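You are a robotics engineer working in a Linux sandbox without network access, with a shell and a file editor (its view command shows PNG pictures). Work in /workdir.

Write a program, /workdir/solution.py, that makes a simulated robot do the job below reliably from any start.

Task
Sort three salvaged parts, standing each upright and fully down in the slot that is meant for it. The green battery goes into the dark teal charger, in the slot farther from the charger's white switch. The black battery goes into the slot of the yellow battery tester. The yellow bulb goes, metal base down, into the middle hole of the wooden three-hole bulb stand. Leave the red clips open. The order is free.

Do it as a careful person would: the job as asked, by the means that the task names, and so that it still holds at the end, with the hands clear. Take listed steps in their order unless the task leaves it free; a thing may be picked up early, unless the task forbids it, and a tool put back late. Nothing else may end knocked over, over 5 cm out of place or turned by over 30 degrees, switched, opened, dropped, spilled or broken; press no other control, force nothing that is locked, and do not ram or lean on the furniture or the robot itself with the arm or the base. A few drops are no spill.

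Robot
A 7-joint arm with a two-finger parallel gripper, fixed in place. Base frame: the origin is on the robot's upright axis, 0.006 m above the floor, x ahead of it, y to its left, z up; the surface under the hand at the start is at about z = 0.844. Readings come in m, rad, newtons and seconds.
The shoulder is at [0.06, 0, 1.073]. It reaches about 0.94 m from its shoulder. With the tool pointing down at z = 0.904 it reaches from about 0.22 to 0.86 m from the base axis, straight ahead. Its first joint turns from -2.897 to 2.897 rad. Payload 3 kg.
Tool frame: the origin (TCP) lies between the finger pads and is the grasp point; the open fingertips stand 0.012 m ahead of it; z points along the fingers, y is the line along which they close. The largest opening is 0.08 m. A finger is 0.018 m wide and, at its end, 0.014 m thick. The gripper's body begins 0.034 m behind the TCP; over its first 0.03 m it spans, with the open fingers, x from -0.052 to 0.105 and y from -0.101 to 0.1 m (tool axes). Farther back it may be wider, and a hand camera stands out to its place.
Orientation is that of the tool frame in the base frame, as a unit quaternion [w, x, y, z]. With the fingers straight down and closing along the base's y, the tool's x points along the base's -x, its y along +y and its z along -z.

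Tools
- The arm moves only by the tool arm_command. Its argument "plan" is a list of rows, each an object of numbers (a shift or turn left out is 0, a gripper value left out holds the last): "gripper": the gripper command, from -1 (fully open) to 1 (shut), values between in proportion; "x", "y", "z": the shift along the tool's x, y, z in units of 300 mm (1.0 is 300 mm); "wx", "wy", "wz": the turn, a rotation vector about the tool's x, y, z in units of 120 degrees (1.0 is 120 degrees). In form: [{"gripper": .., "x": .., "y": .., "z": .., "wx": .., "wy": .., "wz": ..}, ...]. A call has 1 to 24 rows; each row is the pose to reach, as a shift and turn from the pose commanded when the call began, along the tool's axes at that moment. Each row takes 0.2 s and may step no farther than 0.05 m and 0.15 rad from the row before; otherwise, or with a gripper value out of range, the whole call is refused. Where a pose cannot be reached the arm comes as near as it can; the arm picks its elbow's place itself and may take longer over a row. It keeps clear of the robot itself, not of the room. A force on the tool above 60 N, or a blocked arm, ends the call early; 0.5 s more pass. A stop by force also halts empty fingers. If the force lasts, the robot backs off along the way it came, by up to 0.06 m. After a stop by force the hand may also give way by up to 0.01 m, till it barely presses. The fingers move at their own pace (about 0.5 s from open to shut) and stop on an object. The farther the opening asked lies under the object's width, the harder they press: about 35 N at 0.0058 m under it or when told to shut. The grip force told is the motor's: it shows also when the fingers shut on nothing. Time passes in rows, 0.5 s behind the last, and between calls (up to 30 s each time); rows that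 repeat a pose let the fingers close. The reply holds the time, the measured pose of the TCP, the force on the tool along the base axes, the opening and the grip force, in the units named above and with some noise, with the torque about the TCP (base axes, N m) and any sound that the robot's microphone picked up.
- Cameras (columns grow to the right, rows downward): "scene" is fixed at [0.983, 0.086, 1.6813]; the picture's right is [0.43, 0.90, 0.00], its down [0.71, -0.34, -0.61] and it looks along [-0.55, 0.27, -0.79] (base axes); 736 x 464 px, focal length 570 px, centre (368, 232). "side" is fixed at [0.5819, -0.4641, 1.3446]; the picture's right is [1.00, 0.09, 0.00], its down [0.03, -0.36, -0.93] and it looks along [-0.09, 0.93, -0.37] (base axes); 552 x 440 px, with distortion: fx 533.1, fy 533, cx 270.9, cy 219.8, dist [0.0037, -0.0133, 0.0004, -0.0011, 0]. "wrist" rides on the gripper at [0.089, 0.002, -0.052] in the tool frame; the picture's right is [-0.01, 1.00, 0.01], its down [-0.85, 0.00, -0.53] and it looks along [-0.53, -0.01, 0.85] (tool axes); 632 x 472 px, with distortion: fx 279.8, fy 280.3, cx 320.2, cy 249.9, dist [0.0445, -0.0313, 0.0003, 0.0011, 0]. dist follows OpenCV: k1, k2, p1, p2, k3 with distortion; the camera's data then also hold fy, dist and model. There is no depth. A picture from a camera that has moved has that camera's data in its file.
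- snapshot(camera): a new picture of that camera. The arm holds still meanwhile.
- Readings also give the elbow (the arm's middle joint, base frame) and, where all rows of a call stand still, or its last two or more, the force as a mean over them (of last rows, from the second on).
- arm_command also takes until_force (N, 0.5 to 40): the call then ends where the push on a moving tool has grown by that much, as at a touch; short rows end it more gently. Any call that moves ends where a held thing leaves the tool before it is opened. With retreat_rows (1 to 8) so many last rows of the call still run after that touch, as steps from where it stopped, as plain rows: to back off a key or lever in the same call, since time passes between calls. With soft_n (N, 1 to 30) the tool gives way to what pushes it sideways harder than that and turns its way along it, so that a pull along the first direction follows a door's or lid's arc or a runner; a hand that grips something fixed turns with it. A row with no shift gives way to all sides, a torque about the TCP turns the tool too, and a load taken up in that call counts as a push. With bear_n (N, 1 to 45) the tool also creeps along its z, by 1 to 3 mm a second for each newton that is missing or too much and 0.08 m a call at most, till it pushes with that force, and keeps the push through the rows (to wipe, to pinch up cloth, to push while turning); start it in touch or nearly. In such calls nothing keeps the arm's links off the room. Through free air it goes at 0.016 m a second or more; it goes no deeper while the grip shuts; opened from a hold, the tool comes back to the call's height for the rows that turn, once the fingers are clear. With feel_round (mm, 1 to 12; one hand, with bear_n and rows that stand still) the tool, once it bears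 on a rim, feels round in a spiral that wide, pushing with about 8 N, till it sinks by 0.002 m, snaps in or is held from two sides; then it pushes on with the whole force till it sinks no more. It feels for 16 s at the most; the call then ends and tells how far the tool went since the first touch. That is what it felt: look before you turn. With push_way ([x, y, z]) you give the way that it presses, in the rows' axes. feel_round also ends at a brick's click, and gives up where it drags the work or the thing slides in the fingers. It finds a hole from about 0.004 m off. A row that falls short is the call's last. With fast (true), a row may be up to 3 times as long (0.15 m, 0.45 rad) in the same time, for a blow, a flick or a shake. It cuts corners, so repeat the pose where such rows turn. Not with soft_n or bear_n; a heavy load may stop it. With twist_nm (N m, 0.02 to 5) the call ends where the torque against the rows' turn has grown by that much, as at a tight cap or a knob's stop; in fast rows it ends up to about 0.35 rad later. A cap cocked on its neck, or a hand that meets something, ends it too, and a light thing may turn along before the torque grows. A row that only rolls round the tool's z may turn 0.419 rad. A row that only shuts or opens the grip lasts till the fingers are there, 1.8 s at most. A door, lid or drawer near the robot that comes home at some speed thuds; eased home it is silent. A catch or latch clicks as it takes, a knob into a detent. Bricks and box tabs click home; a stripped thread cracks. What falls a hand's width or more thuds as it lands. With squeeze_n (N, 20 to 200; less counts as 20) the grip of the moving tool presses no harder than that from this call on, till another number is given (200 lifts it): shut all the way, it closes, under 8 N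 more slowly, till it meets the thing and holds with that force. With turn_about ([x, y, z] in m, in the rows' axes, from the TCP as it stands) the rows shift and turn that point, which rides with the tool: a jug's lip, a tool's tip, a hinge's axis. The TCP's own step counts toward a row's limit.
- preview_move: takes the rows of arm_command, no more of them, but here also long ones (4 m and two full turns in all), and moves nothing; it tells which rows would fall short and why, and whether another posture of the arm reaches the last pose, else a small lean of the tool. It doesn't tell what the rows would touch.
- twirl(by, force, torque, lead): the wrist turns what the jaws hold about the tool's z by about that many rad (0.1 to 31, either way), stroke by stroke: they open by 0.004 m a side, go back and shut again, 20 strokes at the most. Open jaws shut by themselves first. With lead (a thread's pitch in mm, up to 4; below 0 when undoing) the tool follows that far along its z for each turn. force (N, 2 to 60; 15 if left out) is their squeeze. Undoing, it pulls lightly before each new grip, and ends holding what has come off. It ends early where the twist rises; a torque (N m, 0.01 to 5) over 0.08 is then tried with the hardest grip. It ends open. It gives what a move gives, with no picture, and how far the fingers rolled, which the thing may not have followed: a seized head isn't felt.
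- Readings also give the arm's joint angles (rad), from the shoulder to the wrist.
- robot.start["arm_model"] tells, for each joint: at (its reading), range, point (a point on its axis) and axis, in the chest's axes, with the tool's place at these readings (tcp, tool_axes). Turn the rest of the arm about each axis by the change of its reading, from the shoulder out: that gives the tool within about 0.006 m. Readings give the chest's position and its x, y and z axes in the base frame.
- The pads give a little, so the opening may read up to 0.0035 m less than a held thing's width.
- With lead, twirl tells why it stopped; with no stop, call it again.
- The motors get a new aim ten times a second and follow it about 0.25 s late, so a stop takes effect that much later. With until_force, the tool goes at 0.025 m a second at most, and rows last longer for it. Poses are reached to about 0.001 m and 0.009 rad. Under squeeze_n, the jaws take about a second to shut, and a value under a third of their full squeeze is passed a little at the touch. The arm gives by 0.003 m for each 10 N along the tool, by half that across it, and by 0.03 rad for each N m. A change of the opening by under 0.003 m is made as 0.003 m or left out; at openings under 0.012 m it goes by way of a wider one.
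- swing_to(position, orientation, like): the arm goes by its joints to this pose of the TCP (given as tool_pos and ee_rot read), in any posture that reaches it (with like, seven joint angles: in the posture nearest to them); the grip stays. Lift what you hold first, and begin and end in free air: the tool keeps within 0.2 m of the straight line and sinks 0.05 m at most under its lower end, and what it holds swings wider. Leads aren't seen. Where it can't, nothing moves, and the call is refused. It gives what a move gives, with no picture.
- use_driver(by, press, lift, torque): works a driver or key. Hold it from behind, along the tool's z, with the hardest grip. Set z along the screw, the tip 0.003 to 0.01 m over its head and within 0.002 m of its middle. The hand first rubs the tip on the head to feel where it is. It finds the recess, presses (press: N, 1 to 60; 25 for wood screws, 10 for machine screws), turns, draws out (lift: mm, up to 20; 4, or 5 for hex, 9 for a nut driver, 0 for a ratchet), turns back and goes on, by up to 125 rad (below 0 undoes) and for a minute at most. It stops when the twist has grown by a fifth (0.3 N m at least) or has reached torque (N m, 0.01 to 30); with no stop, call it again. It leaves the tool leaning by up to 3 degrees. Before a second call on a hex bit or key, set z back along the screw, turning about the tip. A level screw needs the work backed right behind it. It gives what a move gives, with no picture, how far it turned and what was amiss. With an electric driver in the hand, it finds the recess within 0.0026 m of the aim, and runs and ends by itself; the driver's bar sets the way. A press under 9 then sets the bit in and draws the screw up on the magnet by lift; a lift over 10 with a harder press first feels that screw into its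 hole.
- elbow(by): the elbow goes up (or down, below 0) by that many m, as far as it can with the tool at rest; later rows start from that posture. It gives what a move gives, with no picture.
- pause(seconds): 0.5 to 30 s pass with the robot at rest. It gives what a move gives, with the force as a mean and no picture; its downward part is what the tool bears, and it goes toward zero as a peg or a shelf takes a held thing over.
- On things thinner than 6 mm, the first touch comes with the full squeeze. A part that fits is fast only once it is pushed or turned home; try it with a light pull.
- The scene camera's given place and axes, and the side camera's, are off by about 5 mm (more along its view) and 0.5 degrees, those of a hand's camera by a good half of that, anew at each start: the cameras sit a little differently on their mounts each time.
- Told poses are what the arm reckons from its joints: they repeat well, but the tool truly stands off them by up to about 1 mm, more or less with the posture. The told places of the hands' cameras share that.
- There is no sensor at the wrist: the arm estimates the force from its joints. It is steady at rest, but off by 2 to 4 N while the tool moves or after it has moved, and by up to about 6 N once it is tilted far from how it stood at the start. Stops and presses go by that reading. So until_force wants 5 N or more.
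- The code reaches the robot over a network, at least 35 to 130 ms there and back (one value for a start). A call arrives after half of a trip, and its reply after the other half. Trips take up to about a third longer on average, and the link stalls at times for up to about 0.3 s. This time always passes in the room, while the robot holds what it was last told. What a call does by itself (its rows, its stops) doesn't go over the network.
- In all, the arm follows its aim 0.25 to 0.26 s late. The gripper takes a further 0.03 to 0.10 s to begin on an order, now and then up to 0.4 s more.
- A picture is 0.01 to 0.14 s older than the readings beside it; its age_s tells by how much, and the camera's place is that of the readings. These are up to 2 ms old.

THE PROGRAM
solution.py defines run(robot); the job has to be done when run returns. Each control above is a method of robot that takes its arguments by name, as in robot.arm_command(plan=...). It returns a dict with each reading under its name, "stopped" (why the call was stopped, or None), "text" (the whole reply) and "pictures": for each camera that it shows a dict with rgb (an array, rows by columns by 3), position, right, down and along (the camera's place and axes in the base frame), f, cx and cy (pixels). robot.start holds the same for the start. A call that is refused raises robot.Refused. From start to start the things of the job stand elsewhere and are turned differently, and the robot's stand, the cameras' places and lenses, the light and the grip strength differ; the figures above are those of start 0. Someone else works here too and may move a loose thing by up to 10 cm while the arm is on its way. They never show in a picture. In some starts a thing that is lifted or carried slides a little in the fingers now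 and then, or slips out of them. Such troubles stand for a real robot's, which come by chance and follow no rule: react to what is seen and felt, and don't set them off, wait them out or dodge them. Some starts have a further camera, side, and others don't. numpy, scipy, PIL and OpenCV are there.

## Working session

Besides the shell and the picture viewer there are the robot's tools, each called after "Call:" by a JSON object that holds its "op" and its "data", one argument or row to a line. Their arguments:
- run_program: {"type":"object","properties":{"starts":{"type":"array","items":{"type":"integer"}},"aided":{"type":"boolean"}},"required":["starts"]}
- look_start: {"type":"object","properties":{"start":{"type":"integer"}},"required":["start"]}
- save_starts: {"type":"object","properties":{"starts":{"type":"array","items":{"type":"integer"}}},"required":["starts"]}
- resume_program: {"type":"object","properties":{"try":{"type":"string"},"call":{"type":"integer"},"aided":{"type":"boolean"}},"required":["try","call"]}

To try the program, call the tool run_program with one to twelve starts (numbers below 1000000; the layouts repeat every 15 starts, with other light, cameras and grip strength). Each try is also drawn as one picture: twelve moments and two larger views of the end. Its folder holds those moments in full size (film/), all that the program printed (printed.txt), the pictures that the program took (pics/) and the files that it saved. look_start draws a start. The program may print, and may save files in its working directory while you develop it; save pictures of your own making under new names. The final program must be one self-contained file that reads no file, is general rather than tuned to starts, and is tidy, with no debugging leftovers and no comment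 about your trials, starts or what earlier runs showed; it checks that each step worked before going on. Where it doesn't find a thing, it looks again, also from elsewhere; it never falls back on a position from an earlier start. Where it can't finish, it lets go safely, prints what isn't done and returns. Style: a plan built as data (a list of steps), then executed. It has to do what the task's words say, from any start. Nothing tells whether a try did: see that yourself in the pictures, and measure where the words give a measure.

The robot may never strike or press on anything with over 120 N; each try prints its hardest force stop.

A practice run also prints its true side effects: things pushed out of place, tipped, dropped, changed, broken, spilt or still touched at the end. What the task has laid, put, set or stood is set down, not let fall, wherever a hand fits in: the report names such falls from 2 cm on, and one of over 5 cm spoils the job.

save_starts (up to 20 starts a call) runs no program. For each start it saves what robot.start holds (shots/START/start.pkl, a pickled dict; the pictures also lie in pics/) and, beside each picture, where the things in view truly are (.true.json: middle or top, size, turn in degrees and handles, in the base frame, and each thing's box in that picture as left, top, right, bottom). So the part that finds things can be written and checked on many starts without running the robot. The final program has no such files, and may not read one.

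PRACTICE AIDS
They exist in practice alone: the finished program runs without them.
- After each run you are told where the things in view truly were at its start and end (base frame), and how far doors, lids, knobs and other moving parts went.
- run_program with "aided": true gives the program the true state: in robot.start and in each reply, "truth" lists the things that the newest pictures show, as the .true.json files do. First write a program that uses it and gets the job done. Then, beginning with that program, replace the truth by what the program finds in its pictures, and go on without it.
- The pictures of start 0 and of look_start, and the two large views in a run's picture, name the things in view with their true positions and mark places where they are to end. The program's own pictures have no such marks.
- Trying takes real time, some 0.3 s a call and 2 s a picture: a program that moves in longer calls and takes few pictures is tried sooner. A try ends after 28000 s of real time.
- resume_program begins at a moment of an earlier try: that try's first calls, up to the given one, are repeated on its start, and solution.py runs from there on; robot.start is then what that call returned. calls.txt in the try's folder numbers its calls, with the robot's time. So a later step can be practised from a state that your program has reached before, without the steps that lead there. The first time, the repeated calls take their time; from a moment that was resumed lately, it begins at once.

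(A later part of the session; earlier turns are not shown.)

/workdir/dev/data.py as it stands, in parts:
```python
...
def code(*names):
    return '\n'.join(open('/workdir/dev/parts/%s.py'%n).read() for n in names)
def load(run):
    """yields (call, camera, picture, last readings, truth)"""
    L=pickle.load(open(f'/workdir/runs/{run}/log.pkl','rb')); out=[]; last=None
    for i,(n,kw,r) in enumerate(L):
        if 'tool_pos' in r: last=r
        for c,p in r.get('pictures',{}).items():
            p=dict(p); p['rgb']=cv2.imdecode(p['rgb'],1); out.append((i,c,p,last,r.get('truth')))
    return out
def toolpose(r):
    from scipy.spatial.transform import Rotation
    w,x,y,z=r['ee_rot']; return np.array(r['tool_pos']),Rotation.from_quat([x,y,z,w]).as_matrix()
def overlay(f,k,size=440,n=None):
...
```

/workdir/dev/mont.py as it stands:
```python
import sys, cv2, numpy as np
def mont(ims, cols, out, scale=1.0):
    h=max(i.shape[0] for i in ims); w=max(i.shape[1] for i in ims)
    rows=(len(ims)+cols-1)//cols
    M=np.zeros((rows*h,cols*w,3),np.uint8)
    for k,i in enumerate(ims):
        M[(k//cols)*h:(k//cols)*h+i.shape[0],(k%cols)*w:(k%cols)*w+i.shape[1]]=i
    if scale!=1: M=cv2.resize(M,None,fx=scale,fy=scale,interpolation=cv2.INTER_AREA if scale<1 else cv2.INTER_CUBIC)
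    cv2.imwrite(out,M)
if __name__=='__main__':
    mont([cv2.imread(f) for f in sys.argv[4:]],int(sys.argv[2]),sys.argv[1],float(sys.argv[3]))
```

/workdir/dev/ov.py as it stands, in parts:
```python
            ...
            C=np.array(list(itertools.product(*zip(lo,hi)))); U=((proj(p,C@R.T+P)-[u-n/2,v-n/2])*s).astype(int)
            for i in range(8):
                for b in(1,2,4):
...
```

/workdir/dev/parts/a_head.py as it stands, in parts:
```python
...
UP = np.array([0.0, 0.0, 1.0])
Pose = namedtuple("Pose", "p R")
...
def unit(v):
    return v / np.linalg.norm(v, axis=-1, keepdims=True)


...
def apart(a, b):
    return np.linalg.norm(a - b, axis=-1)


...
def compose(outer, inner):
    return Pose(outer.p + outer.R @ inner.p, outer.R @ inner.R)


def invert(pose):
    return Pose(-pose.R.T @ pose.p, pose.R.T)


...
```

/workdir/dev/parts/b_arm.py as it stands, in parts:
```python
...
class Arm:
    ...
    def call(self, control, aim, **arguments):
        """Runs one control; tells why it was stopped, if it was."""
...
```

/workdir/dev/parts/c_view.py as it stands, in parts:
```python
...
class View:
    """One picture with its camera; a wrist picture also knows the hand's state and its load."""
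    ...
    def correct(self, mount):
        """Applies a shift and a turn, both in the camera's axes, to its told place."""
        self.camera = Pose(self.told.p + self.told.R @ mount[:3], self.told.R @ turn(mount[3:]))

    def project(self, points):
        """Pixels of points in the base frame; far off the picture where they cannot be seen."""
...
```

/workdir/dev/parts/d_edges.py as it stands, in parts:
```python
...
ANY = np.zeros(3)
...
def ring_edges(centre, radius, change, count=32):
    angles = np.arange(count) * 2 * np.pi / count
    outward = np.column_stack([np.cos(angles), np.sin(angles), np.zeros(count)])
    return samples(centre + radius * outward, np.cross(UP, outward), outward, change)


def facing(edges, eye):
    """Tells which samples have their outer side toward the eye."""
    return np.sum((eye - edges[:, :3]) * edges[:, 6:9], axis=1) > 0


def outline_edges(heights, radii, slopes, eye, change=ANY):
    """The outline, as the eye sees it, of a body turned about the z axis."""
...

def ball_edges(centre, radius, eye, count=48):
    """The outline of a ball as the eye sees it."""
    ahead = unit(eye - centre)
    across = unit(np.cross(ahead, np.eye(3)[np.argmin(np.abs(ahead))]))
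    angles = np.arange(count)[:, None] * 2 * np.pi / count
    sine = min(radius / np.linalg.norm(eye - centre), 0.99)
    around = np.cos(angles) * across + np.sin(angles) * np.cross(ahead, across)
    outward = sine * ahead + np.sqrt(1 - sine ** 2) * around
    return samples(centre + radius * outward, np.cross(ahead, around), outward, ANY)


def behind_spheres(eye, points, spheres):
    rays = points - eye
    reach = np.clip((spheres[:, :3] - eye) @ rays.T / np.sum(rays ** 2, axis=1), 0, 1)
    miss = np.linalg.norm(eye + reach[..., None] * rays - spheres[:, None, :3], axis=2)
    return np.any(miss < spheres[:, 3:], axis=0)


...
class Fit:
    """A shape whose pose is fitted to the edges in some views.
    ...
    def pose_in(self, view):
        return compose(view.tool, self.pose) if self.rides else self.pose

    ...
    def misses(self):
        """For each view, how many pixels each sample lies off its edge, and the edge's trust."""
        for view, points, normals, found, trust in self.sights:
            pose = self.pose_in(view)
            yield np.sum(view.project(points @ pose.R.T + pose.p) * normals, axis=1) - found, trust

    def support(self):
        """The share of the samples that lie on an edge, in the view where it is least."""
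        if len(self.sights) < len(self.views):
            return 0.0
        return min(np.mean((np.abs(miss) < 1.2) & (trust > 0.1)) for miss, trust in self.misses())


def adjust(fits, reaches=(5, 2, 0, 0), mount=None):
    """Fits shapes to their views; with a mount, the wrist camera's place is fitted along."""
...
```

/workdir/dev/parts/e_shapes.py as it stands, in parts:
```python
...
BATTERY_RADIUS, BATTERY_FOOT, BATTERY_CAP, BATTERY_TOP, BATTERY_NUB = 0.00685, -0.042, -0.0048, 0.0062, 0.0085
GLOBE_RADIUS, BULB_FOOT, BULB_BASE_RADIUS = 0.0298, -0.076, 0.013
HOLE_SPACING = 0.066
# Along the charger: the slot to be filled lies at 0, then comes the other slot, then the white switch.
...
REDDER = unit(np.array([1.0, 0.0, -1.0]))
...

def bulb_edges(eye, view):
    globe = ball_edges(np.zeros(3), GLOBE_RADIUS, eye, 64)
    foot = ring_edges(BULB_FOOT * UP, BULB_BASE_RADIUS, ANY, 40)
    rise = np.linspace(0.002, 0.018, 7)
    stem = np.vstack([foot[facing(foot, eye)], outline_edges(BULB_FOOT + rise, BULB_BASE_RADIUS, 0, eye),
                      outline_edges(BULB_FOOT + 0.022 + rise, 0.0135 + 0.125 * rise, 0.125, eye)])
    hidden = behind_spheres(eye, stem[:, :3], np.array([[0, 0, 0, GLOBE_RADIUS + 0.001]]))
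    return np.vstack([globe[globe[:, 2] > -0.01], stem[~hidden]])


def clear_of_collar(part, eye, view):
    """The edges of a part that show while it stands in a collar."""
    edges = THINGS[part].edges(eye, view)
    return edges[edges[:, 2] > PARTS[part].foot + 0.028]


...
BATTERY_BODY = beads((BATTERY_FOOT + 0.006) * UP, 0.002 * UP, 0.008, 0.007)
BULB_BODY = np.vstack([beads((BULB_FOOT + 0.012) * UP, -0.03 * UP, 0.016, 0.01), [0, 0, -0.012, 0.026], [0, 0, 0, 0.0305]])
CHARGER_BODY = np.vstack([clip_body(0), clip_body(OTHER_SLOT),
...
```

```bash
cd /workdir/runs; grep -v "STEP\|\] look\|\] travel" 009_start0/notes.txt | sed 's/array//g; s/  */ /g' | cut -c1-170; echo; grep  "measure\|in hand\|grip\|over\|short\|pushed\|opened\|mount\|cpu" 009_start9/notes.txt | sed -E 's/array//g; s/  */ /g; s/\[0\.[^]]*\] moved//' | cut -c1-150
```

```text
[7] mount [-1.424 1.42 2.051 5.501 -3.227 3.142] [0.6136363636363636, 0.9545454545454546]
[7] candidates charger 4 [(1.18, ([0.532, 0.665, 0.884]))]
[7] candidates tester 4 [(1.52, ([0.507, 0.186, 0.878]))]
[7] candidates bulb stand 4 [(1.87, ([0.586, 0.317, 0.862])), (0.28, ([0.49 , 0.385, 0.862])), (0.13, ([0.764, 0.643, 0.862]))]
[7] candidates red box 4 [(1.58, ([0.408, 0.605, 0.91 ]))]
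[7] candidates green battery 4 [(3.15, ([0.433, 0.395, 0.895]))]
[7] candidates black battery 4 [(2.71, ([0.442, 0.491, 0.895])), (1.22, ([0.895, 0.578, 0.895])), (0.84, ([0.451, 0.134, 0.895]))]
[7] candidates yellow bulb 4 [(0.86, ([0.808, 0.413, 0.966])), (0.44, ([0.832, 0.421, 0.938])), (0.38, ([0.416, 0.169, 0.938]))]
[14] candidates tester 3 [(1.91, ([0.509, 0.186, 0.878]))]
[14] measure tester 3 [0.507 0.186 0.872] moved [-1.683 -0.066 -5.8 ] support 0.84 ERR [0.5 0.3 0.2]
[14] mount [-1.202 1.01 2.339 0.921 -4.399 4.63 ] [0.6136363636363636, 0.7272727272727273, 0.8928571428571429] ERR [0.4 0.4 0.8]
[18] candidates tester 2 [(1.08, ([0.511, 0.184, 0.873]))]
[18] measure tester 2 [0.508 0.186 0.873] moved [-3.332 2.52 0.297] support 0.94 ERR [0.7 0.4 1.1]
[23] candidates black battery 2 [(1.06, ([0.45 , 0.493, 0.89 ])), (0.45, ([0.428, 0.391, 0.89 ])), (0.16, ([0.334, 0.535, 0.89 ]))]
[23] measure black battery 2 [0.448 0.494 0.891] moved [-1.767 0.328 1.153] support 0.74 ERR [0.5 0.7 1.2]
[23] grip [28. 0. 0.] [13.029 19.215] pick yaw -2.1965496878901716
[27] measure black battery 1 [0.448 0.492 0.886] moved [-0.899 -1.347 -4.838] support 0.71 ERR [-0.4 -0.7 -3.7]
[29] measure black battery 1 [0.448 0.493 0.89 ] moved [-0.361 -0.709 -0.787] support 0.87 ERR [ 0.1 -0. 0.4]
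[35] in hand [-0.141 -0.054 1.53 0.889 5.445] support 0.91 ERR [0.4 0.2 0.9]
[35] measure tester 1 [0.507 0.186 0.873] moved [-0.534 -0.05 -0.236] support 1.00 ERR [0.2 0.3 0.9]
[37] over [ 1.62 -0.27 -1.34 2.71 -0.27 0.06 -3.42] TRUE OFFSET [ 1. 0. 62.] tilt 0
[38] short 0.19635535093931455 [-1.7 1.4 0.6]
[39] pushed [ 1.469 0.195 -0.004] [-1.7 1.2 0.9] stopped in row 4: the force on the tool changed by as much as was asked; the commanded pose now lies on the row's line, a
[40] opened [0.369 0.495 0.3 ] [-1.9 0.7 -0.7]
[42] TROUBLE the robot refused a move (it found no way there; nothing moved)
[46] candidates tester 2 [(1.07, ([0.506, 0.188, 0.873]))]
[46] measure tester 2 [0.508 0.187 0.873] moved [ 1.832 -1.399 0.185] support 0.93 ERR [ 0.3 -0.1 1. ]
[52] candidates black battery 2 [(0.96, ([0.485, 0.153, 0.89 ])), (0.39, ([0.513, 0.211, 0.89 ])), (0.33, ([0.457, 0.131, 0.89 ]))]
[52] measure black battery 2 [0.486 0.152 0.889] moved [ 0.452 -0.763 -0.771] support 0.48 ERR [-22.4 -34.2 -24.8]
[52] grip [12. 0. -8.] [7.038 5.186] pick yaw -17.270223198142055
[56] measure black battery 1 [0.49 0.152 0.892] moved [ 4.798 -0.09 3.24 ] support 0.50 ERR [-17.6 -34.3 -21.5]
[58] measure black battery 1 [0.486 0.151 0.89 ] moved [ 0.275 -1.001 1.104] support 0.60 ERR [-22.1 -35.2 -23.7]
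[60] TROUBLE the fingers did not close on the black battery
[66] candidates tester 2 [(1.08, ([0.508, 0.188, 0.873]))]
[66] measure tester 2 [0.509 0.187 0.873] moved [ 0.647 -0.749 -0.243] support 0.85 ERR [ 0.7 -0.2 0.6]
[69] TROUBLE the robot refused a move (it found no way there; nothing moved)
[73] candidates charger 2 [(1.05, ([0.539, 0.676, 0.879]))]
[73] measure charger 2 [0.539 0.676 0.879] moved [ 0.28 -0.447 0.65 ] support 0.95 ERR [-0.6 0.7 1.5]
[77] candidates green battery 2 [(1.29, ([0.437, 0.397, 0.89 ]))]
[77] measure green battery 2 [0.437 0.399 0.891] moved [-0.556 1.534 1.387] support 0.77 ERR [-0.3 -0.1 1.4]
[77] grip [16. 0. -8.] [ 8.827 20. ] pick yaw -17.256850294912283
[80] measure green battery 1 [0.438 0.399 0.893] moved [0.938 0.386 2.069] support 0.91 ERR [0.6 0.3 3.5]
[82] measure green battery 1 [0.437 0.399 0.891] moved [0.285 0.047 0.078] support 0.87 ERR [-0. -0.1 1.5]
[88] in hand [-0.083 -0.036 -0.373 1.298 7.711] support 0.95 ERR [-0.3 0.2 1.2]
[88] measure charger 1 [0.539 0.675 0.879] moved [ 0.074 -0.384 -0.369] support 0.89 ERR [-0.6 0.3 1.1]
[90] over [ 0.92 0.9 0.07 1.08 -0.15 0.9 -2.83] TRUE OFFSET [ 0. 0. 63.] tilt 1
[91] short -0.31855722938489706 [-1.5 0.8 0.5]
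[92] pushed [ 0.193 1.05 -0.419] [-4. -1.4 3.2] stopped in row 8: the force on the tool changed by as much as was asked; the commanded pose now lies on the row's line, as
[93] opened [ 0.193 1.05 -0.1 ] [-2. 1. -0.5]
[98] measure green battery 2 [0.54 0.677 0.922] moved [0.669 0.91 0.15 ] support 0.69 ERR [0. 0.6 0.8]
[103] candidates bulb stand 2 [(1.16, ([0.602, 0.315, 0.857])), (0.15, ([0.57 , 0.315, 0.857]))]
[103] measure bulb stand 2 [0.6 0.318 0.858] moved [-2.256 2.506 0.913] support 0.95 ERR [ 0. -0.1 1.7]
[107] candidates yellow bulb 2 [(1.18, ([0.832, 0.425, 0.961])), (0.45, ([0.856, 0.425, 0.933]))]
[107] measure yellow bulb 2 [0.833 0.427 0.964] moved [1.152 1.465 3.346] support 0.81 ERR [ 0.4 -0.2 4.2]
[107] grip [ 0. 36. -98.] [ 9.009 11.046] pick yaw -74.97033647531258
[110] measure yellow bulb 1 [0.833 0.427 0.963] moved [-0.258 0.49 -1.459] support 0.75 ERR [0.2 0.3 2.7]
[112] measure yellow bulb 1 [0.833 0.427 0.963] moved [-0.504 0.436 -1.434] support 0.72 ERR [-0.1 0.3 2.7]
[117] in hand [ 0.7 0.147 -1.33 7.384 -4.994] support 0.64 ERR [-2.5 -1. 3.7]
[117] measure bulb stand 1 [0.6 0.318 0.857] moved [-0.13 -0.095 -0.308] support 0.97 ERR [-0.1 -0.2 1.4]
[119] over [ 0.52 0.22 -0.01 2.33 -0.11 -0.02 -1.45] TRUE OFFSET [ 3. 1. 87.] tilt 3
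[120] short 17.32742969307932 [-1. 1.1 0.7]
[122] TROUBLE the yellow bulb met the rim of its slot
[125] opened [ 0.462 -0.304 0.1 ] [-1.8 1.5 0. ]
[130] candidates bulb stand 2 [(1.19, ([0.598, 0.318, 0.857]))]
[130] measure bulb stand 2 [0.601 0.319 0.857] moved [2.985 0.769 0.207] support 0.94 ERR [-0. 0.6 1. ]
[134] candidates yellow bulb 2 [(1.15, ([0.842, 0.434, 0.961])), (0.53, ([0.846, 0.45 , 0.933]))]
[134] measure yellow bulb 2 [0.844 0.439 0.962] moved [2.276 4.81 1.162] support 0.71 ERR [3.8 5.2 2. ]
[135] TROUBLE there is no room for the hand to take the yellow bulb to the bulb stand
[139] candidates bulb stand 2 [(1.21, ([0.599, 0.317, 0.857]))]
[139] measure bulb stand 2 [0.601 0.319 0.858] moved [2.102 1.878 0.692] support 0.96 ERR [0.1 0.5 1.5]
[143] candidates yellow bulb 2 [(1.2, ([0.84 , 0.435, 0.961])), (0.63, ([0.848, 0.443, 0.933]))]
[143] measure yellow bulb 2 [0.844 0.439 0.962] moved [3.83 3.974 1.326] support 0.67 ERR [3.7 5.2 2.1]
[144] TROUBLE there is no room for the hand to take the yellow bulb to the bulb stand
cpu 58.2

[7] mount [-0.875 -0.233 -0.289 1.954 3.431 -2.5 ] [0.8636363636363636, 0.9772727272727273]
[14] measure tester 3  [-0.807 0.563 8.864] support 0.88 ERR [ 0.5 0.7 -0.1]
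[14] mount [-0.483 -0.273 -0.27 1.783 1.092 -2.038] [0.6818181818181818, 0.6590909090909091, 0.8809523809523809] ERR [ 0.5 0.6 -0.1]
[19] measure tester 2  [-4.301 3.898 -0.116] support 0.94 ERR [ 0.7 0.1 -0.2]
[23] measure black battery 2  [ 0.971 -1.053 1.692] support 0.71 ERR [-0.1 0.1 0.8]
[23] STEP choose_grip ('black battery', 'tester')
[23] grip [24. 0. 0.] [13.235 20. ] pick yaw -17.251631700427435
[27] measure black battery 1  [-0.147 -0.051 -1.801] support 0.77 ERR [-0.2 0. -1. ]
[29] measure black battery 1  [-0.228 0.307 -1.027] support 0.86 ERR [-0.3 0.4 -0.3]
[35] in hand [ -0.073 -0.009 -1.196 0.205 -36.918] support 0.80 ERR [ 0.8 -0.1 -0.2]
[35] measure tester 1  [0.31 0.05 1.066] support 1.00 ERR [1. 0.2 0.8]
[37] over [ 0.2 -0.16 0.09 2.64 0.63 0.42 1.95] TRUE OFFSET [ 0. 0. 62.] tilt 2
[38] short 7.518956332548732 [-1.9 -1.3 -1.2]
[39] pushed [ 1.017 -1.011 -6.681] [-0.6 -1.5 1. ] stopped in row 9: the force on the tool changed by as much as was asked; the commanded pose now lie
[40] opened [ 0.017 0.189 -0.2 ] [-0.9 -1.5 0.4]
[46] measure tester 2  [-0.989 -0.379 0.527] support 0.93 ERR [ 0.4 -0.2 0.4]
[52] measure black battery 2  [ 4.321 -5.261 -8.921] support 0.33 ERR [-15. -45.2 -33.8]
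[52] measure black battery 2  [ 3.329 -6.059 2.584] support 0.54 ERR [ 12. 14. -22.3]
[52] STEP choose_grip ('black battery', 'tester')
[52] grip [48. 0. 0.] [12.522 5.906] pick yaw -17.261405148972198
[55] measure black battery 1  [-3.513 -1.502 -1.301] support 0.64 ERR [ 8.5 12.5 -23.6]
[64] measure tester 2  [-1.713 1.402 -0.179] support 0.86 ERR [ 0.2 -0.2 -0.3]
[68] measure black battery 2  [ 4.251 -4.889 3.68 ] support 0.36 ERR [-13.7 -43.8 -21.2]
[68] measure black battery 2  [-3.49 2.853 10.903] support 0.41 ERR [-43.5 -58.1 -14. ]
[68] measure black battery 2  [-0.553 1.106 -2.496] support 0.30 ERR [-42.5 -9.9 -27.4]
[72] measure black battery 2  [ 2.201 -1.285 1.531] support 0.40 ERR [ 14.2 27.8 -23.4]
[72] measure black battery 2  [ 1.662 1.212 -3.436] support 0.41 ERR [-44.3 -57.7 -28.4]
[72] measure black battery 2  [-0.15 3.936 7.9 ] support 0.32 ERR [-18.1 -25. -17. ]
[84] measure charger 2  [-0.077 -0.201 0.55 ] support 0.90 ERR [-0.4 0. 0.4]
[88] measure green battery 2  [2.831 0.476 1.053] support 0.74 ERR [ 0.8 -0.4 0.1]
[88] STEP choose_grip ('green battery', 'charger')
[88] grip [16. 0. -8.] [ 8.827 20. ] pick yaw -17.252962618267365
[91] measure green battery 1  [-0.621 -0.199 -0.369] support 0.73 ERR [ 0.1 -0.6 -0.2]
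[93] measure green battery 1  [-0.814 -0.333 -0.334] support 0.81 ERR [-0. -0.8 -0.2]
[98] in hand [-0.044 0.257 0.92 0.45 8.973] support 0.95 ERR [-0.2 0.9 1.1]
[98] measure charger 1  [-0.219 0.306 0.301] support 0.88 ERR [-0.6 0.3 0.7]
[100] over [ 0.8 0.94 0.04 0.96 -0.13 0.97 -2.82] TRUE OFFSET [ 0. 0. 62.] tilt 1
[101] short 0.34126608043894 [-0.7 0.1 1.4]
[102] pushed [ 1.001 1.02 -5.959] [-2.4 -1.3 4. ] stopped in row 10: the force on the tool changed by as much as was asked; the commanded pose now lie
[103] opened [-0.199 -0.08 -0.3 ] [ 0.7 -1.8 2.4]
[108] measure green battery 2  [-0.72 0.422 0.108] support 0.65 ERR [ 0.9 -1.6 0.7]
[112] measure bulb stand 2  [-1. 4.872 -0.222] support 0.98 ERR [-0.1 -0. 0.7]
[116] measure yellow bulb 2  [1.548 3.726 0.748] support 0.82 ERR [ 0.5 -0.2 0.6]
[116] STEP choose_grip ('yellow bulb', 'bulb stand')
[116] grip [ 0. 36. -106.] [ 3.458 12.333] pick yaw -74.9702741841678
[119] measure yellow bulb 1  [-0.235 1.278 0.196] support 0.91 ERR [0.3 1.1 0.8]
[121] measure yellow bulb 1  [-0.487 1.933 0.906] support 0.67 ERR [0. 1.8 1.5]
[126] in hand [-1.166 0.08 1.3 10.08 30.733] support 0.78 ERR [0.4 1.5 2.3]
[126] measure bulb stand 1  [-0.843 -0.038 1.405] support 0.97 ERR [-0.9 -0.1 2.1]
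[128] over [ 0.46 0.2 -0.14 2.25 -0.75 0.12 -0.71] TRUE OFFSET [ 0. -2. 88.] tilt 2
[129] short 2.216910192402888 [-2.5 -2. 1.7]
[130] pushed [0.081 0.182 2.217] [-1.9 -0.9 2.3] stopped in row 3: the force on the tool changed by as much as was asked; the commanded pose now lies 
[131] opened [ 0.081 0.282 -0.1 ] [-1.4 -0.6 0.7]
[137] measure yellow bulb 2  [-0.663 -3.217 3.486] support 0.79 ERR [ 0.3 -0.2 3.1]
cpu 61.2
```

```bash
cd /workdir/dev; cat > fo.py <<'E'
"""fo.py size cols run:call[,call] ... : overlays of the fits noted at those calls"""
from data import *
size,cols=int(sys.argv[1]),int(sys.argv[2]); ims=[]
for a in sys.argv[3:]:
    run,calls=a.split(':'); L=pickle.load(open(f'/workdir/runs/{run}/log.pkl','rb')); F=pickle.load(open(f'/workdir/runs/{run}/fits.pkl','rb'))
    for i,name,k,u,ok in F:
        if str(i) not in calls.split(','): continue
        rgb=cv2.imdecode(L[k][2]['pictures']['wrist']['rgb'],1)
        c=((u.max(0)+u.min(0))/2).round(); n=int((np.ptp(u,axis=0).max()+40)//2*2); s=size/n
        im=cv2.resize(cv2.getRectSubPix(rgb,(n,n),tuple(c-.5))[...,::-1],(size,size),interpolation=cv2.INTER_CUBIC)
        for p,o in zip(u,ok): cv2.circle(im,tuple((((p-c+n/2+.5)*s-.5)*16).astype(int)),24,(0,255,0) if o else (0,0,255),-1,cv2.LINE_AA,4)
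        cv2.putText(im,f'{run[4:]} {i}/{k}',(2,14),0,.5,(255,255,0),1); ims.append(im)
mont(ims,cols,'m1.png')
E
python3 fo.py 520 3 009_start0:107,110,117 009_start9:121,126; grep "STEP\|travel" ../runs/009_start0/notes.txt | sed -n 8,24p | cut -c1-100
```

```text
[13] travel 1 [ 0.44 -0.53 -0.02  2.94 -0.4   0.38 -2.45] off 0.03
[14] STEP find_holder ('black battery', 'tester')
[15] travel 1 [ 0.52 -0.4  -0.68  2.94 -1.42 -0.06 -2.26] off 0.01
[17] travel 1 [ 0.3  -0.39 -0.03  2.94 -1.44 -0.05 -1.78] off 0.04
[18] STEP find_part ('black battery', 'tester')
[19] travel 1 [ 0.89  0.    0.04  2.52 -0.09  0.26 -2.02] off 0.04
[22] travel 2 [0.74 0.15 0.1  2.19 0.25 0.83 1.33] off 0.09
[23] STEP choose_grip ('black battery', 'tester')
[23] STEP grasp ('black battery', 'tester')
[26] travel 2 [ 0.92  0.18 -0.02  2.38 -0.09  0.1  -3.02] off 0.02
[30] STEP lift ('black battery', 'tester')
[32] STEP carry ('black battery', 'tester')
[34] travel 2 [ 1.07 -0.38 -0.86  2.86 -0.19  0.12 -3.54] off 0.05
[35] STEP insert ('black battery', 'tester')
[39] STEP release ('black battery', 'tester')
[41] STEP inspect ('black battery', 'tester')
[42] STEP find_holder ('black battery', 'tester')
```

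View /workdir/dev/m1.png

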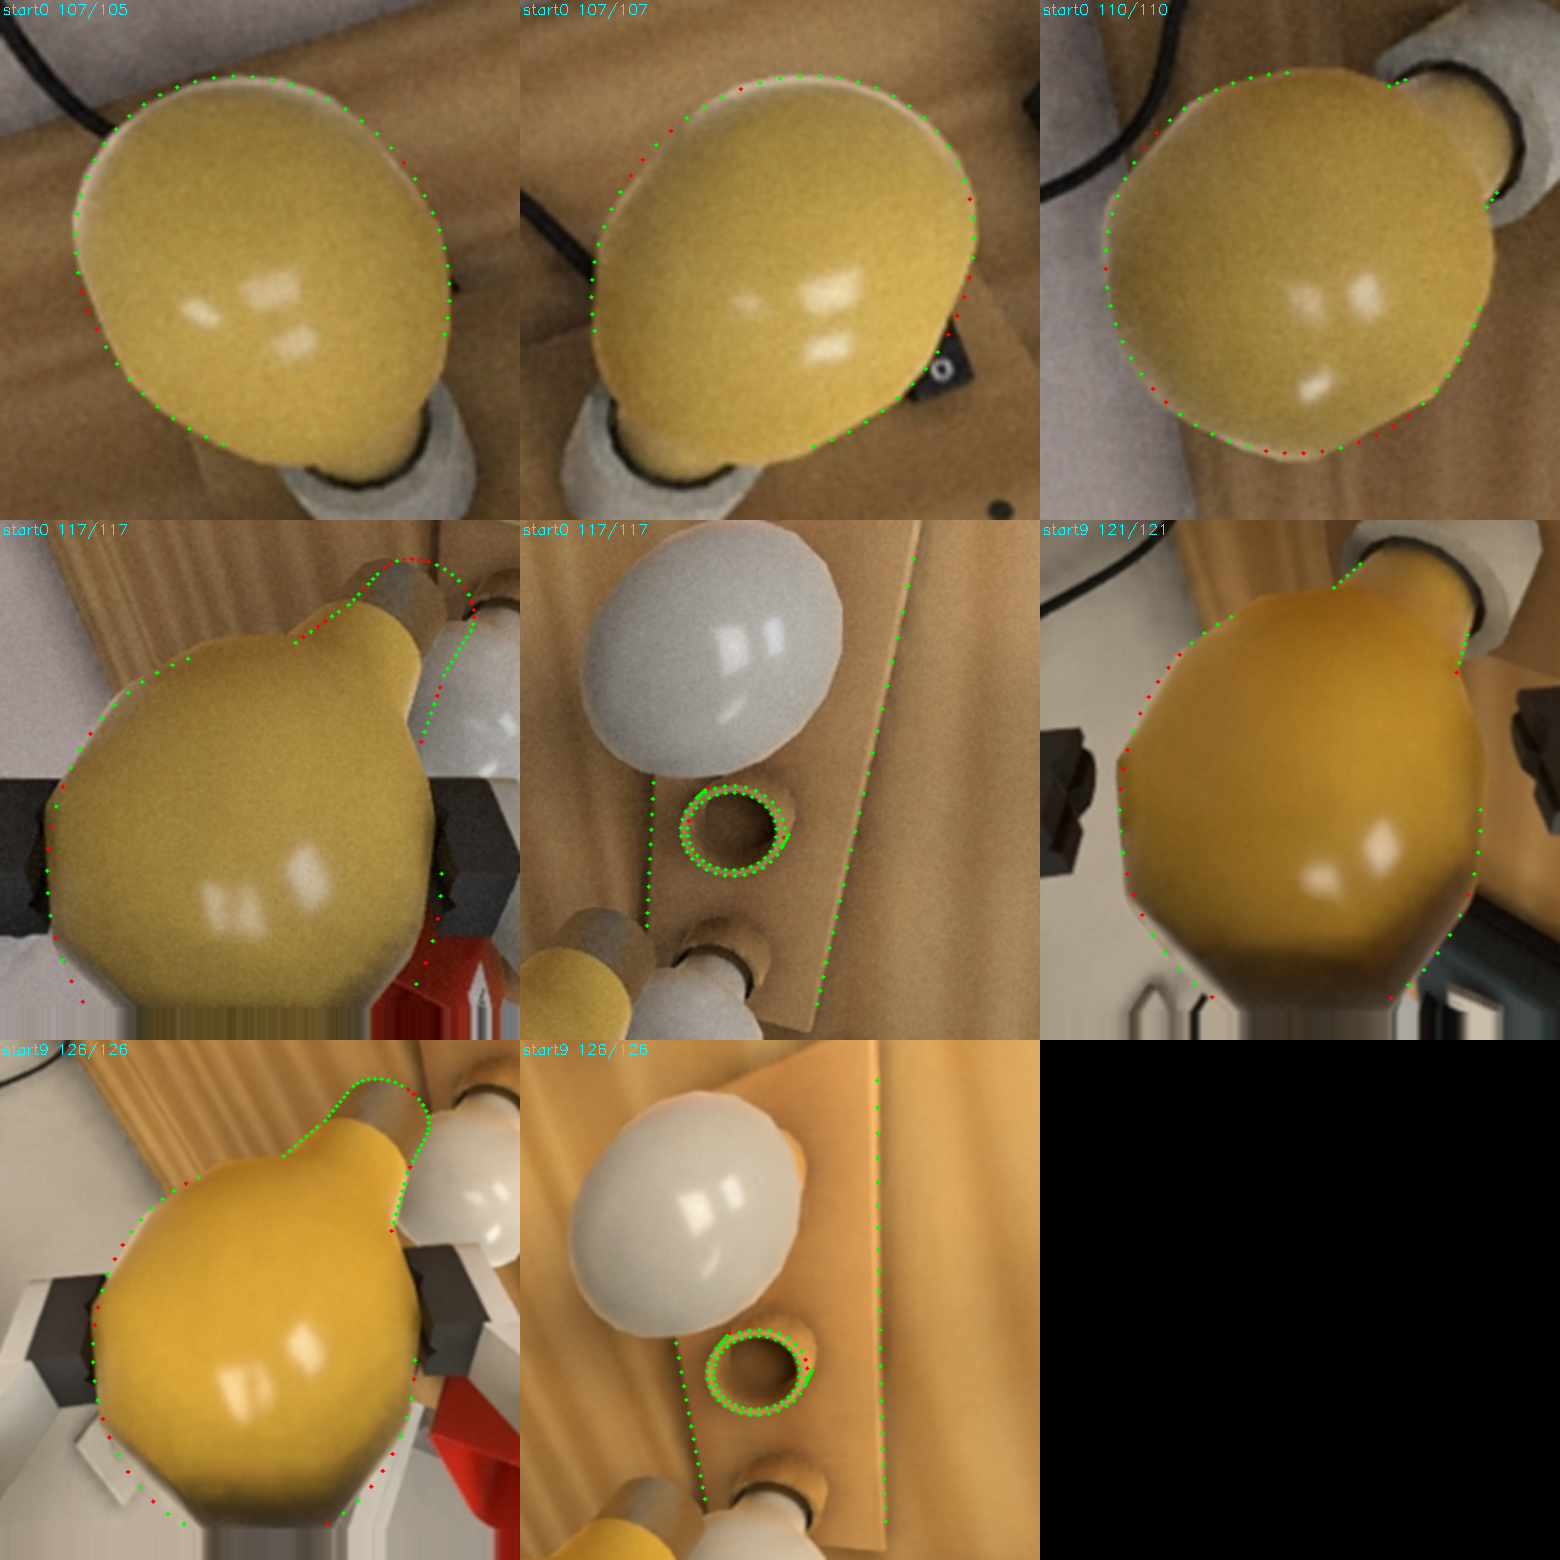

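```bash
cd /workdir/dev; python3 - <<'E'
s=open('parts/d_edges.py').read()
a=s.index('def ball_edges'); b=s.index('def behind_spheres')
s=s[:a]+'''def lathe_edges(profile, eye, gap=0.003):
    """The outline of a body whose profile (height, radius) is made of straight pieces."""
    edges, slope_below = [], 1e6
    for low, high in zip(profile, profile[1:]):
        slope = (high[1] - low[1]) / (high[0] - low[0])
        flank = np.linspace(low, high, round(apart(low, high) / gap) + 1)[1:-1]
        ring = ring_edges(low[0] * UP, low[1], ANY, round(2 * np.pi * low[1] / gap))
        edges += [outline_edges(*flank.T, slope, eye), ring[facing(ring, eye, slope) != facing(ring, eye, slope_below)]]
        slope_below = slope
    edges = np.vstack(edges)
    on_ray = edges[:, :3] + np.linspace(-0.07, 0.07, 16)[:, None, None] * unit(eye - edges[:, :3])
    inside = np.hypot(on_ray[..., 0], on_ray[..., 1]) < np.interp(on_ray[..., 2], *profile.T, left=0, right=0) - 0.0002
    return edges[~inside.any(axis=0)]


'''+s[b:]
s=s.replace('''def facing(edges, eye):
    """Tells which samples have their outer side toward the eye."""
    return np.sum((eye - edges[:, :3]) * edges[:, 6:9], axis=1) > 0''','''def facing(edges, eye, slope=0.0):
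    """Tells which samples of a ring lie where a wall of that slope faces the eye."""
    return np.sum((eye - edges[:, :3]) * (edges[:, 6:9] - slope * UP), axis=1) > 0''')
open('parts/d_edges.py','w').write(s)
s=open('parts/e_shapes.py').read()
a=s.index('def bulb_edges'); b=s.index('def clear_of')
s=s[:a]+'''def bulb_edges(eye, view):
    seam = ring_edges(BULB_PROFILE[1, 0] * UP, BULB_PROFILE[1, 1], -REDDER, 40)
    seam = seam[facing(seam, eye) & ~behind_spheres(eye, seam[:, :3], BULB_BODY[-2:])]
    seam[:, 6:9] = -UP
    return np.vstack([lathe_edges(BULB_PROFILE, eye), seam])


'''+s[b:]
s=s.replace("GLOBE_RADIUS, BULB_FOOT, BULB_BASE_RADIUS = 0.0298, -0.076, 0.013\n","GLOBE_RADIUS, BULB_FOOT = 0.0298, -0.076\nBULB_PROFILE = np.array([(-76, 13), (-54, 13.3), (-34, 16), (-17, 27.2), (0, 30), (17, 25.4), (27, 15), (30, 0)]) / 1000\n").replace("[0, 0, -0.012, 0.026]","[0, 0, -0.012, 0.028]")
open('parts/e_shapes.py','w').write(s)
E
cat > t9.py <<'E'
from data import *
import re
exec(code('a_head','b_arm','c_view','d_edges','e_shapes','f_find'))
F=[]
for run,calls in(('009_start9',[(114,116,119,121),(126,)]),('009_start0',[(105,107,110,112)]),('006_start9',[(64,67,70,72),(77,),(79,),(81,),(83,),(85,)]),('005_start0',[(76,),(78,),(80,)])):
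    m=[l for l in open(f'../runs/009_start{run[-1]}/notes.txt') if 'mount' in l][-1]; m=np.array(m.split('[')[2].split(']')[0].split(),float)/1e3
    A={a[0]:a for a in load(run) if a[1]=='wrist'}
    for cs in calls:
        V=[View(A[i][2],Pose(*toolpose(A[i][3])),A[i][3]['gripper_width']) for i in cs]; [v.correct(m) for v in V]
        if len(cs)>1:
            c=max([t['centre'] for t in A[cs[0]][4] if t['name']=='light bulb'],key=lambda c:c[2])
            F.append(Fit(partial(clear_of_collar,'yellow bulb'),Pose(c+.023*UP,np.eye(3)),[.003]*3+[0]*3,V))
        else:
            t=max([t for t in A[cs[0]][4] if t['name']=='light bulb'],key=lambda t:t['centre'][2])
            if t['tilt']<4: g=compose(invert(V[0].tool),Pose(t['centre']+.023*UP,np.eye(3)))
            F.append(Fit(bulb_edges,g,[.003]*3+[.05,.05,0],V,rides=True))
        adjust(F[-1:],(12,5,2,0))
P0=BULB_PROFILE.copy(); free=np.ones(P0.shape,bool); free[0,0]=free[-1]=False
for it in range(5):
    J=[];r=[]; n0=sum(len(f.amounts) for f in F); col=0
    for f in F:
        for (v,pts,nrm,found,trust),(miss,_) in zip(f.sights,f.misses()):
            P=f.pose_in(v); X=pts@P.R.T+P.p; u=v.project(X); G=np.stack([((v.project(X+1e-5*e)-u)*nrm).sum(1)/1e-5 for e in P.R.T],1)
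            j=np.zeros((len(pts),n0+free.sum())); j[:,col:col+len(f.amounts)]=(np.c_[G,np.cross(pts,G)]*f.slack)[:,f.free]
            W=np.stack([np.interp(pts[:,2],BULB_PROFILE[:,0],e) for e in np.eye(len(P0))],1)
            D=np.stack([W*G[:,2:],W*(G[:,:2]*unit(pts[:,:2])).sum(1)[:,None]],2); j[:,n0:]=D[:,free]*1e-3
            w=np.sqrt(trust/(1+(miss/.8)**2)); J.append(j*w[:,None]); r.append(miss*w)
        col+=len(f.amounts)
    J=np.vstack(J); r=np.concatenate(r); x=-np.linalg.solve(J.T@J+np.eye(J.shape[1]),J.T@r)
    BULB_PROFILE[free]+=x[n0:]*1e-3
    for f in F: adjust([f],(2,0))
    print(np.sqrt((r**2).mean()))
print((BULB_PROFILE*1e3).round(1).tolist())
for f in F: print((f.amounts*f.slack[f.free]*1e3).round(1),round(f.support(),2))
mont([overlay(f,-1,380) for f in F[:8]],4,'m1.png')
E
python3 t9.py
```

```text
0.44095527658232886
0.3986734622898403
0.3935487392345069
0.38043517316337827
0.37371692856845123
[[-76.0, 13.0], [-52.9, 13.6], [-33.7, 16.0], [-14.9, 27.3], [0.4, 29.9], [18.2, 24.9], [27.7, 12.8], [30.0, 0.0]]
[0.2 0.  2.1] 0.88
[ -0.    1.5   0.6  40.4 -14. ] 0.82
[ 0.3 -0.3  3.3] 0.75
[0.3 0.1 2. ] 0.87
[ -0.8  -0.3   2.1 -32.1 -37.5] 0.92
[ -1.    0.6   2.3 -32.1 -37.9] 0.92
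[ -0.9   0.3   1.8 -29.8 -38.2] 0.93
[ -1.1   0.5   2.1 -31.1 -36.3] 0.94
[ -0.3  -0.4   2.2 -31.9 -45.5] 0.9
[ -0.9   0.7   2.6 -25.1 -31.9] 1.0
[  0.3   0.6   2.6 -26.6 -33.3] 0.95
[  1.5  -0.2   1.2 -26.  -96.7] 0.96
```

View /workdir/dev/m1.png

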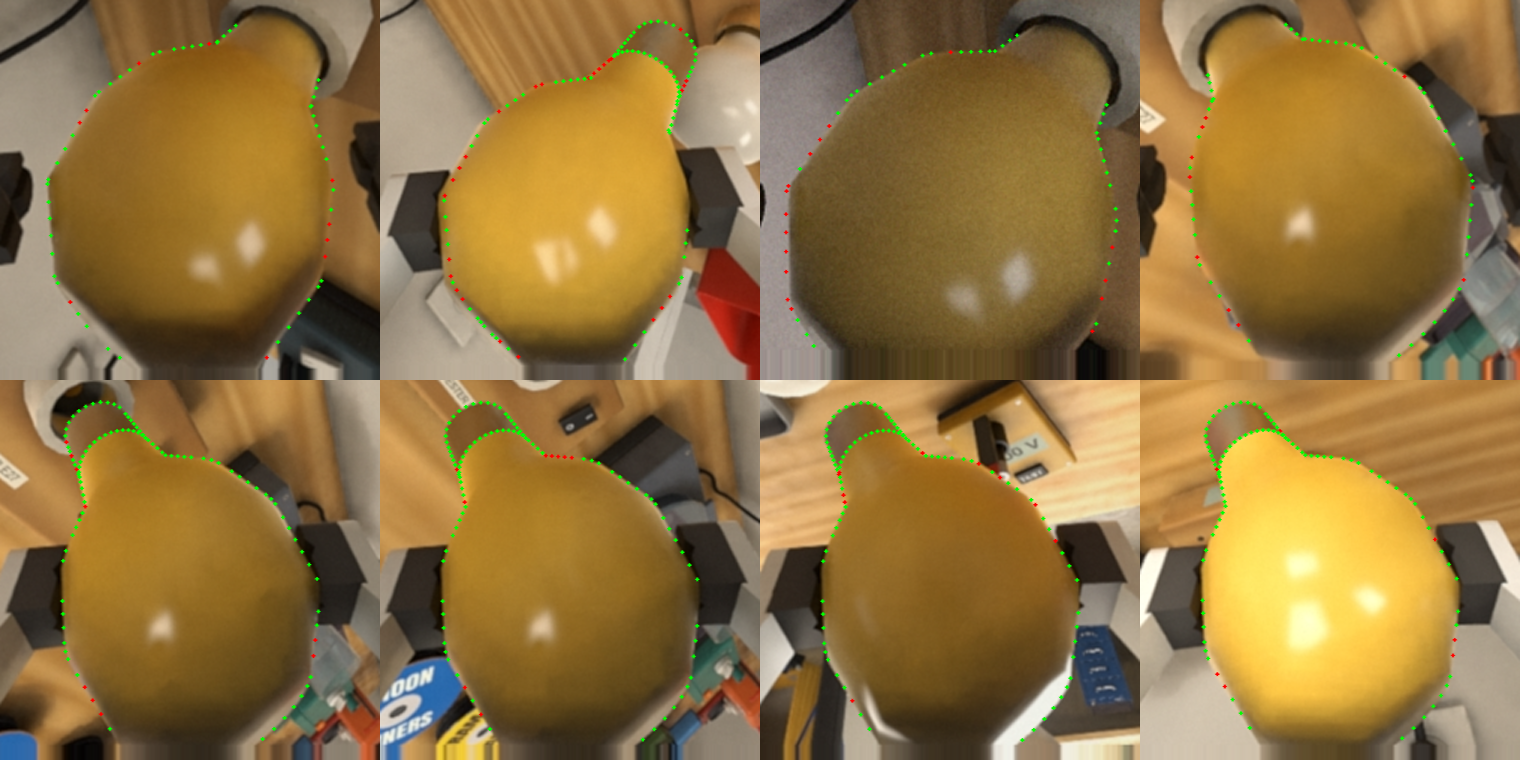

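```bash
cd /workdir/dev; python3 - <<'E'
s=open('t9.py').read()
s=s.replace("Pose(c+.023*UP,np.eye(3)),[.003]*3+[0]*3","Pose(c+(.0232 if run[-1]=='9' else .024)*UP,np.eye(3)),[.003,.003,.00003]+[0]*3")
s=s.replace("F.append(Fit(bulb_edges,g,[.003]*3+[.05,.05,0],V,rides=True))","k=.0005 if cs[0]<80 else .05; print(run,cs,t); F.append(Fit(bulb_edges,g,[.003]*3+[k,k,0],V,rides=True))")
s=s.replace("free[0,0]=free[-1]=False","free[-1]=False").replace("range(5)","range(8)")
open('t9.py','w').write(s)
E
python3 t9.py | cut -c1-220
```

```text
009_start9 (126,) {'name': 'light bulb', 'centre': [0.641, 0.239, 1.043], 'size': [0.06, 0.06, 0.106], 'yaw': -75.0, 'tilt': 0, 'foot_top_z': [0.99, 1.096]}
006_start9 (77,) {'name': 'light bulb', 'centre': [0.887, 0.303, 0.985], 'size': [0.06, 0.06, 0.106], 'yaw': -51.0, 'tilt': 1, 'foot_top_z': [0.931, 1.038]}
006_start9 (79,) {'name': 'light bulb', 'centre': [0.84, 0.285, 1.012], 'size': [0.06, 0.06, 0.106], 'yaw': -51.0, 'tilt': 1, 'foot_top_z': [0.958, 1.065]}
006_start9 (81,) {'name': 'light bulb', 'centre': [0.624, 0.242, 1.044], 'size': [0.06, 0.06, 0.106], 'yaw': -141.0, 'tilt': 27, 'foot_top_z': [0.983, 1.104]}
006_start9 (83,) {'name': 'light bulb', 'centre': [0.682, 0.243, 1.04], 'size': [0.06, 0.06, 0.106], 'yaw': 40.0, 'tilt': 26, 'foot_top_z': [0.975, 1.104]}
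006_start9 (85,) {'name': 'light bulb', 'centre': [0.641, 0.238, 1.043], 'size': [0.06, 0.06, 0.106], 'yaw': -43.0, 'tilt': 1, 'foot_top_z': [0.989, 1.096]}
005_start0 (76,) {'name': 'light bulb', 'centre': [0.833, 0.426, 0.969], 'size': [0.06, 0.06, 0.106], 'yaw': -40.0, 'tilt': 0, 'foot_top_z': [0.915, 1.022]}
005_start0 (78,) {'name': 'light bulb', 'centre': [0.788, 0.402, 0.997], 'size': [0.06, 0.06, 0.106], 'yaw': -40.0, 'tilt': 0, 'foot_top_z': [0.943, 1.05]}
005_start0 (80,) {'name': 'light bulb', 'centre': [0.56, 0.305, 1.024], 'size': [0.06, 0.06, 0.106], 'yaw': -128.0, 'tilt': 23, 'foot_top_z': [0.96, 1.087]}
0.5032110728512635
0.4775555873156195
0.4638149890397328
0.4469717662235491
0.43535302918281626
0.42086099536856225
0.4115258562436765
0.4063341559679104
[[-70.5, 12.6], [-49.4, 13.2], [-30.8, 16.3], [-13.4, 27.2], [1.8, 29.9], [19.7, 25.1], [28.3, 14.3], [30.0, 0.0]]
[ 0.2 -0.   0. ] 0.82
[ 0.1  0.3  0.3 -5.  -0. ] 0.85
[ 0.3 -0.1  0.1] 0.86
[ 0.3  0.2 -0. ] 0.78
[ 0.  -0.8 -0.4  0.2 -0.4] 0.88
[-0.3  0.2 -0.   0.2 -0.4] 0.84
[ -0.9   0.3   0.1   4.5 -16.8] 0.85
[ -0.9   0.2  -0.    2.5 -14.9] 0.94
[ -0.2  -0.5   0.4   0.8 -17.2] 0.88
[-0.2  0.3  0.   0.2 -0.1] 0.85
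[ 0.6  0.5  0.7  0.2 -0.4] 0.91
[  1.8  -0.3  -0.7   2.3 -71.6] 0.92
```

```bash
cd /workdir/dev; sed -i 's/range(8)/range(16)/; s/ print(run,cs,t);//' t9.py; python3 t9.py | sed -n '16,17p;19p;24,26p'; cat > t10.py <<'E'
from data import *
exec(code('a_head','b_arm','c_view','d_edges','e_shapes','f_find'))
for s in range(1,13):
    A=[a for a in load(f'006_start{s}') if a[1]=='wrist']; o=[]
    for a in A[2:12:3]:
        v=View(a[2]); g=np.linalg.norm(ndimage.gaussian_filter1d(v.smooth[::4],.6,axis=1,order=1),axis=2); o.append(np.percentile(g,[30,50]).round(1))
    print(s,*o,end=' | ')
E
python3 t10.py
```

```text
0.3970093341352264
[[-70.3, 12.6], [-49.3, 13.2], [-30.7, 16.3], [-13.4, 27.1], [1.9, 29.9], [20.2, 24.9], [28.4, 14.1], [30.0, 0.0]]
[ 0.1  0.3  0.3 -7.4  0.4] 0.86
[ -0.9   0.3   0.1   5.6 -15.6] 0.83
[ -1.    0.3   0.    4.  -13.9] 0.95
[ -0.2  -0.5   0.3   1.7 -17.3] 0.86
1 [0.7 1.4] [0.5 0.8] [0.5 0.8] [0.4 0.7] | 2 [0.9 1.6] [0.5 0.8] [0.5 0.7] [0.4 0.7] | 3 [1.4 2.2] [1.1 1.6] [1.2 1.7] [1.1 1.6] | 4 [1.1 1.8] [0.9 1.3] [0.9 1.4] [0.9 1.3] | 5 [0.8 1.4] [0.8 1.5] [0.5 0.9] [0.6 1. ] | 6 [1.1 1.9] [0.9 1.4] [1.1 1.8] [0.8 1.3] | 7 [1.  1.7] [0.6 1. ] [0.6 1. ] [0.6 0.9] | 8 [0.7 1.2] [0.5 0.8] [0.4 0.7] [0.4 0.6] | 9 [0.9 1.7] [0.6 1. ] [0.5 0.8] [0.5 0.7] | 10 [0.7 1.3] [0.6 1. ] [0.5 0.7] [0.5 0.7] | 11 [0.6 1.1] [0.4 0.7] [0.4 0.6] [0.4 0.6] | 12 [1.4 2.3] [1.1 1.6] [1.2 1.7] [1.1 1.7] | 
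```

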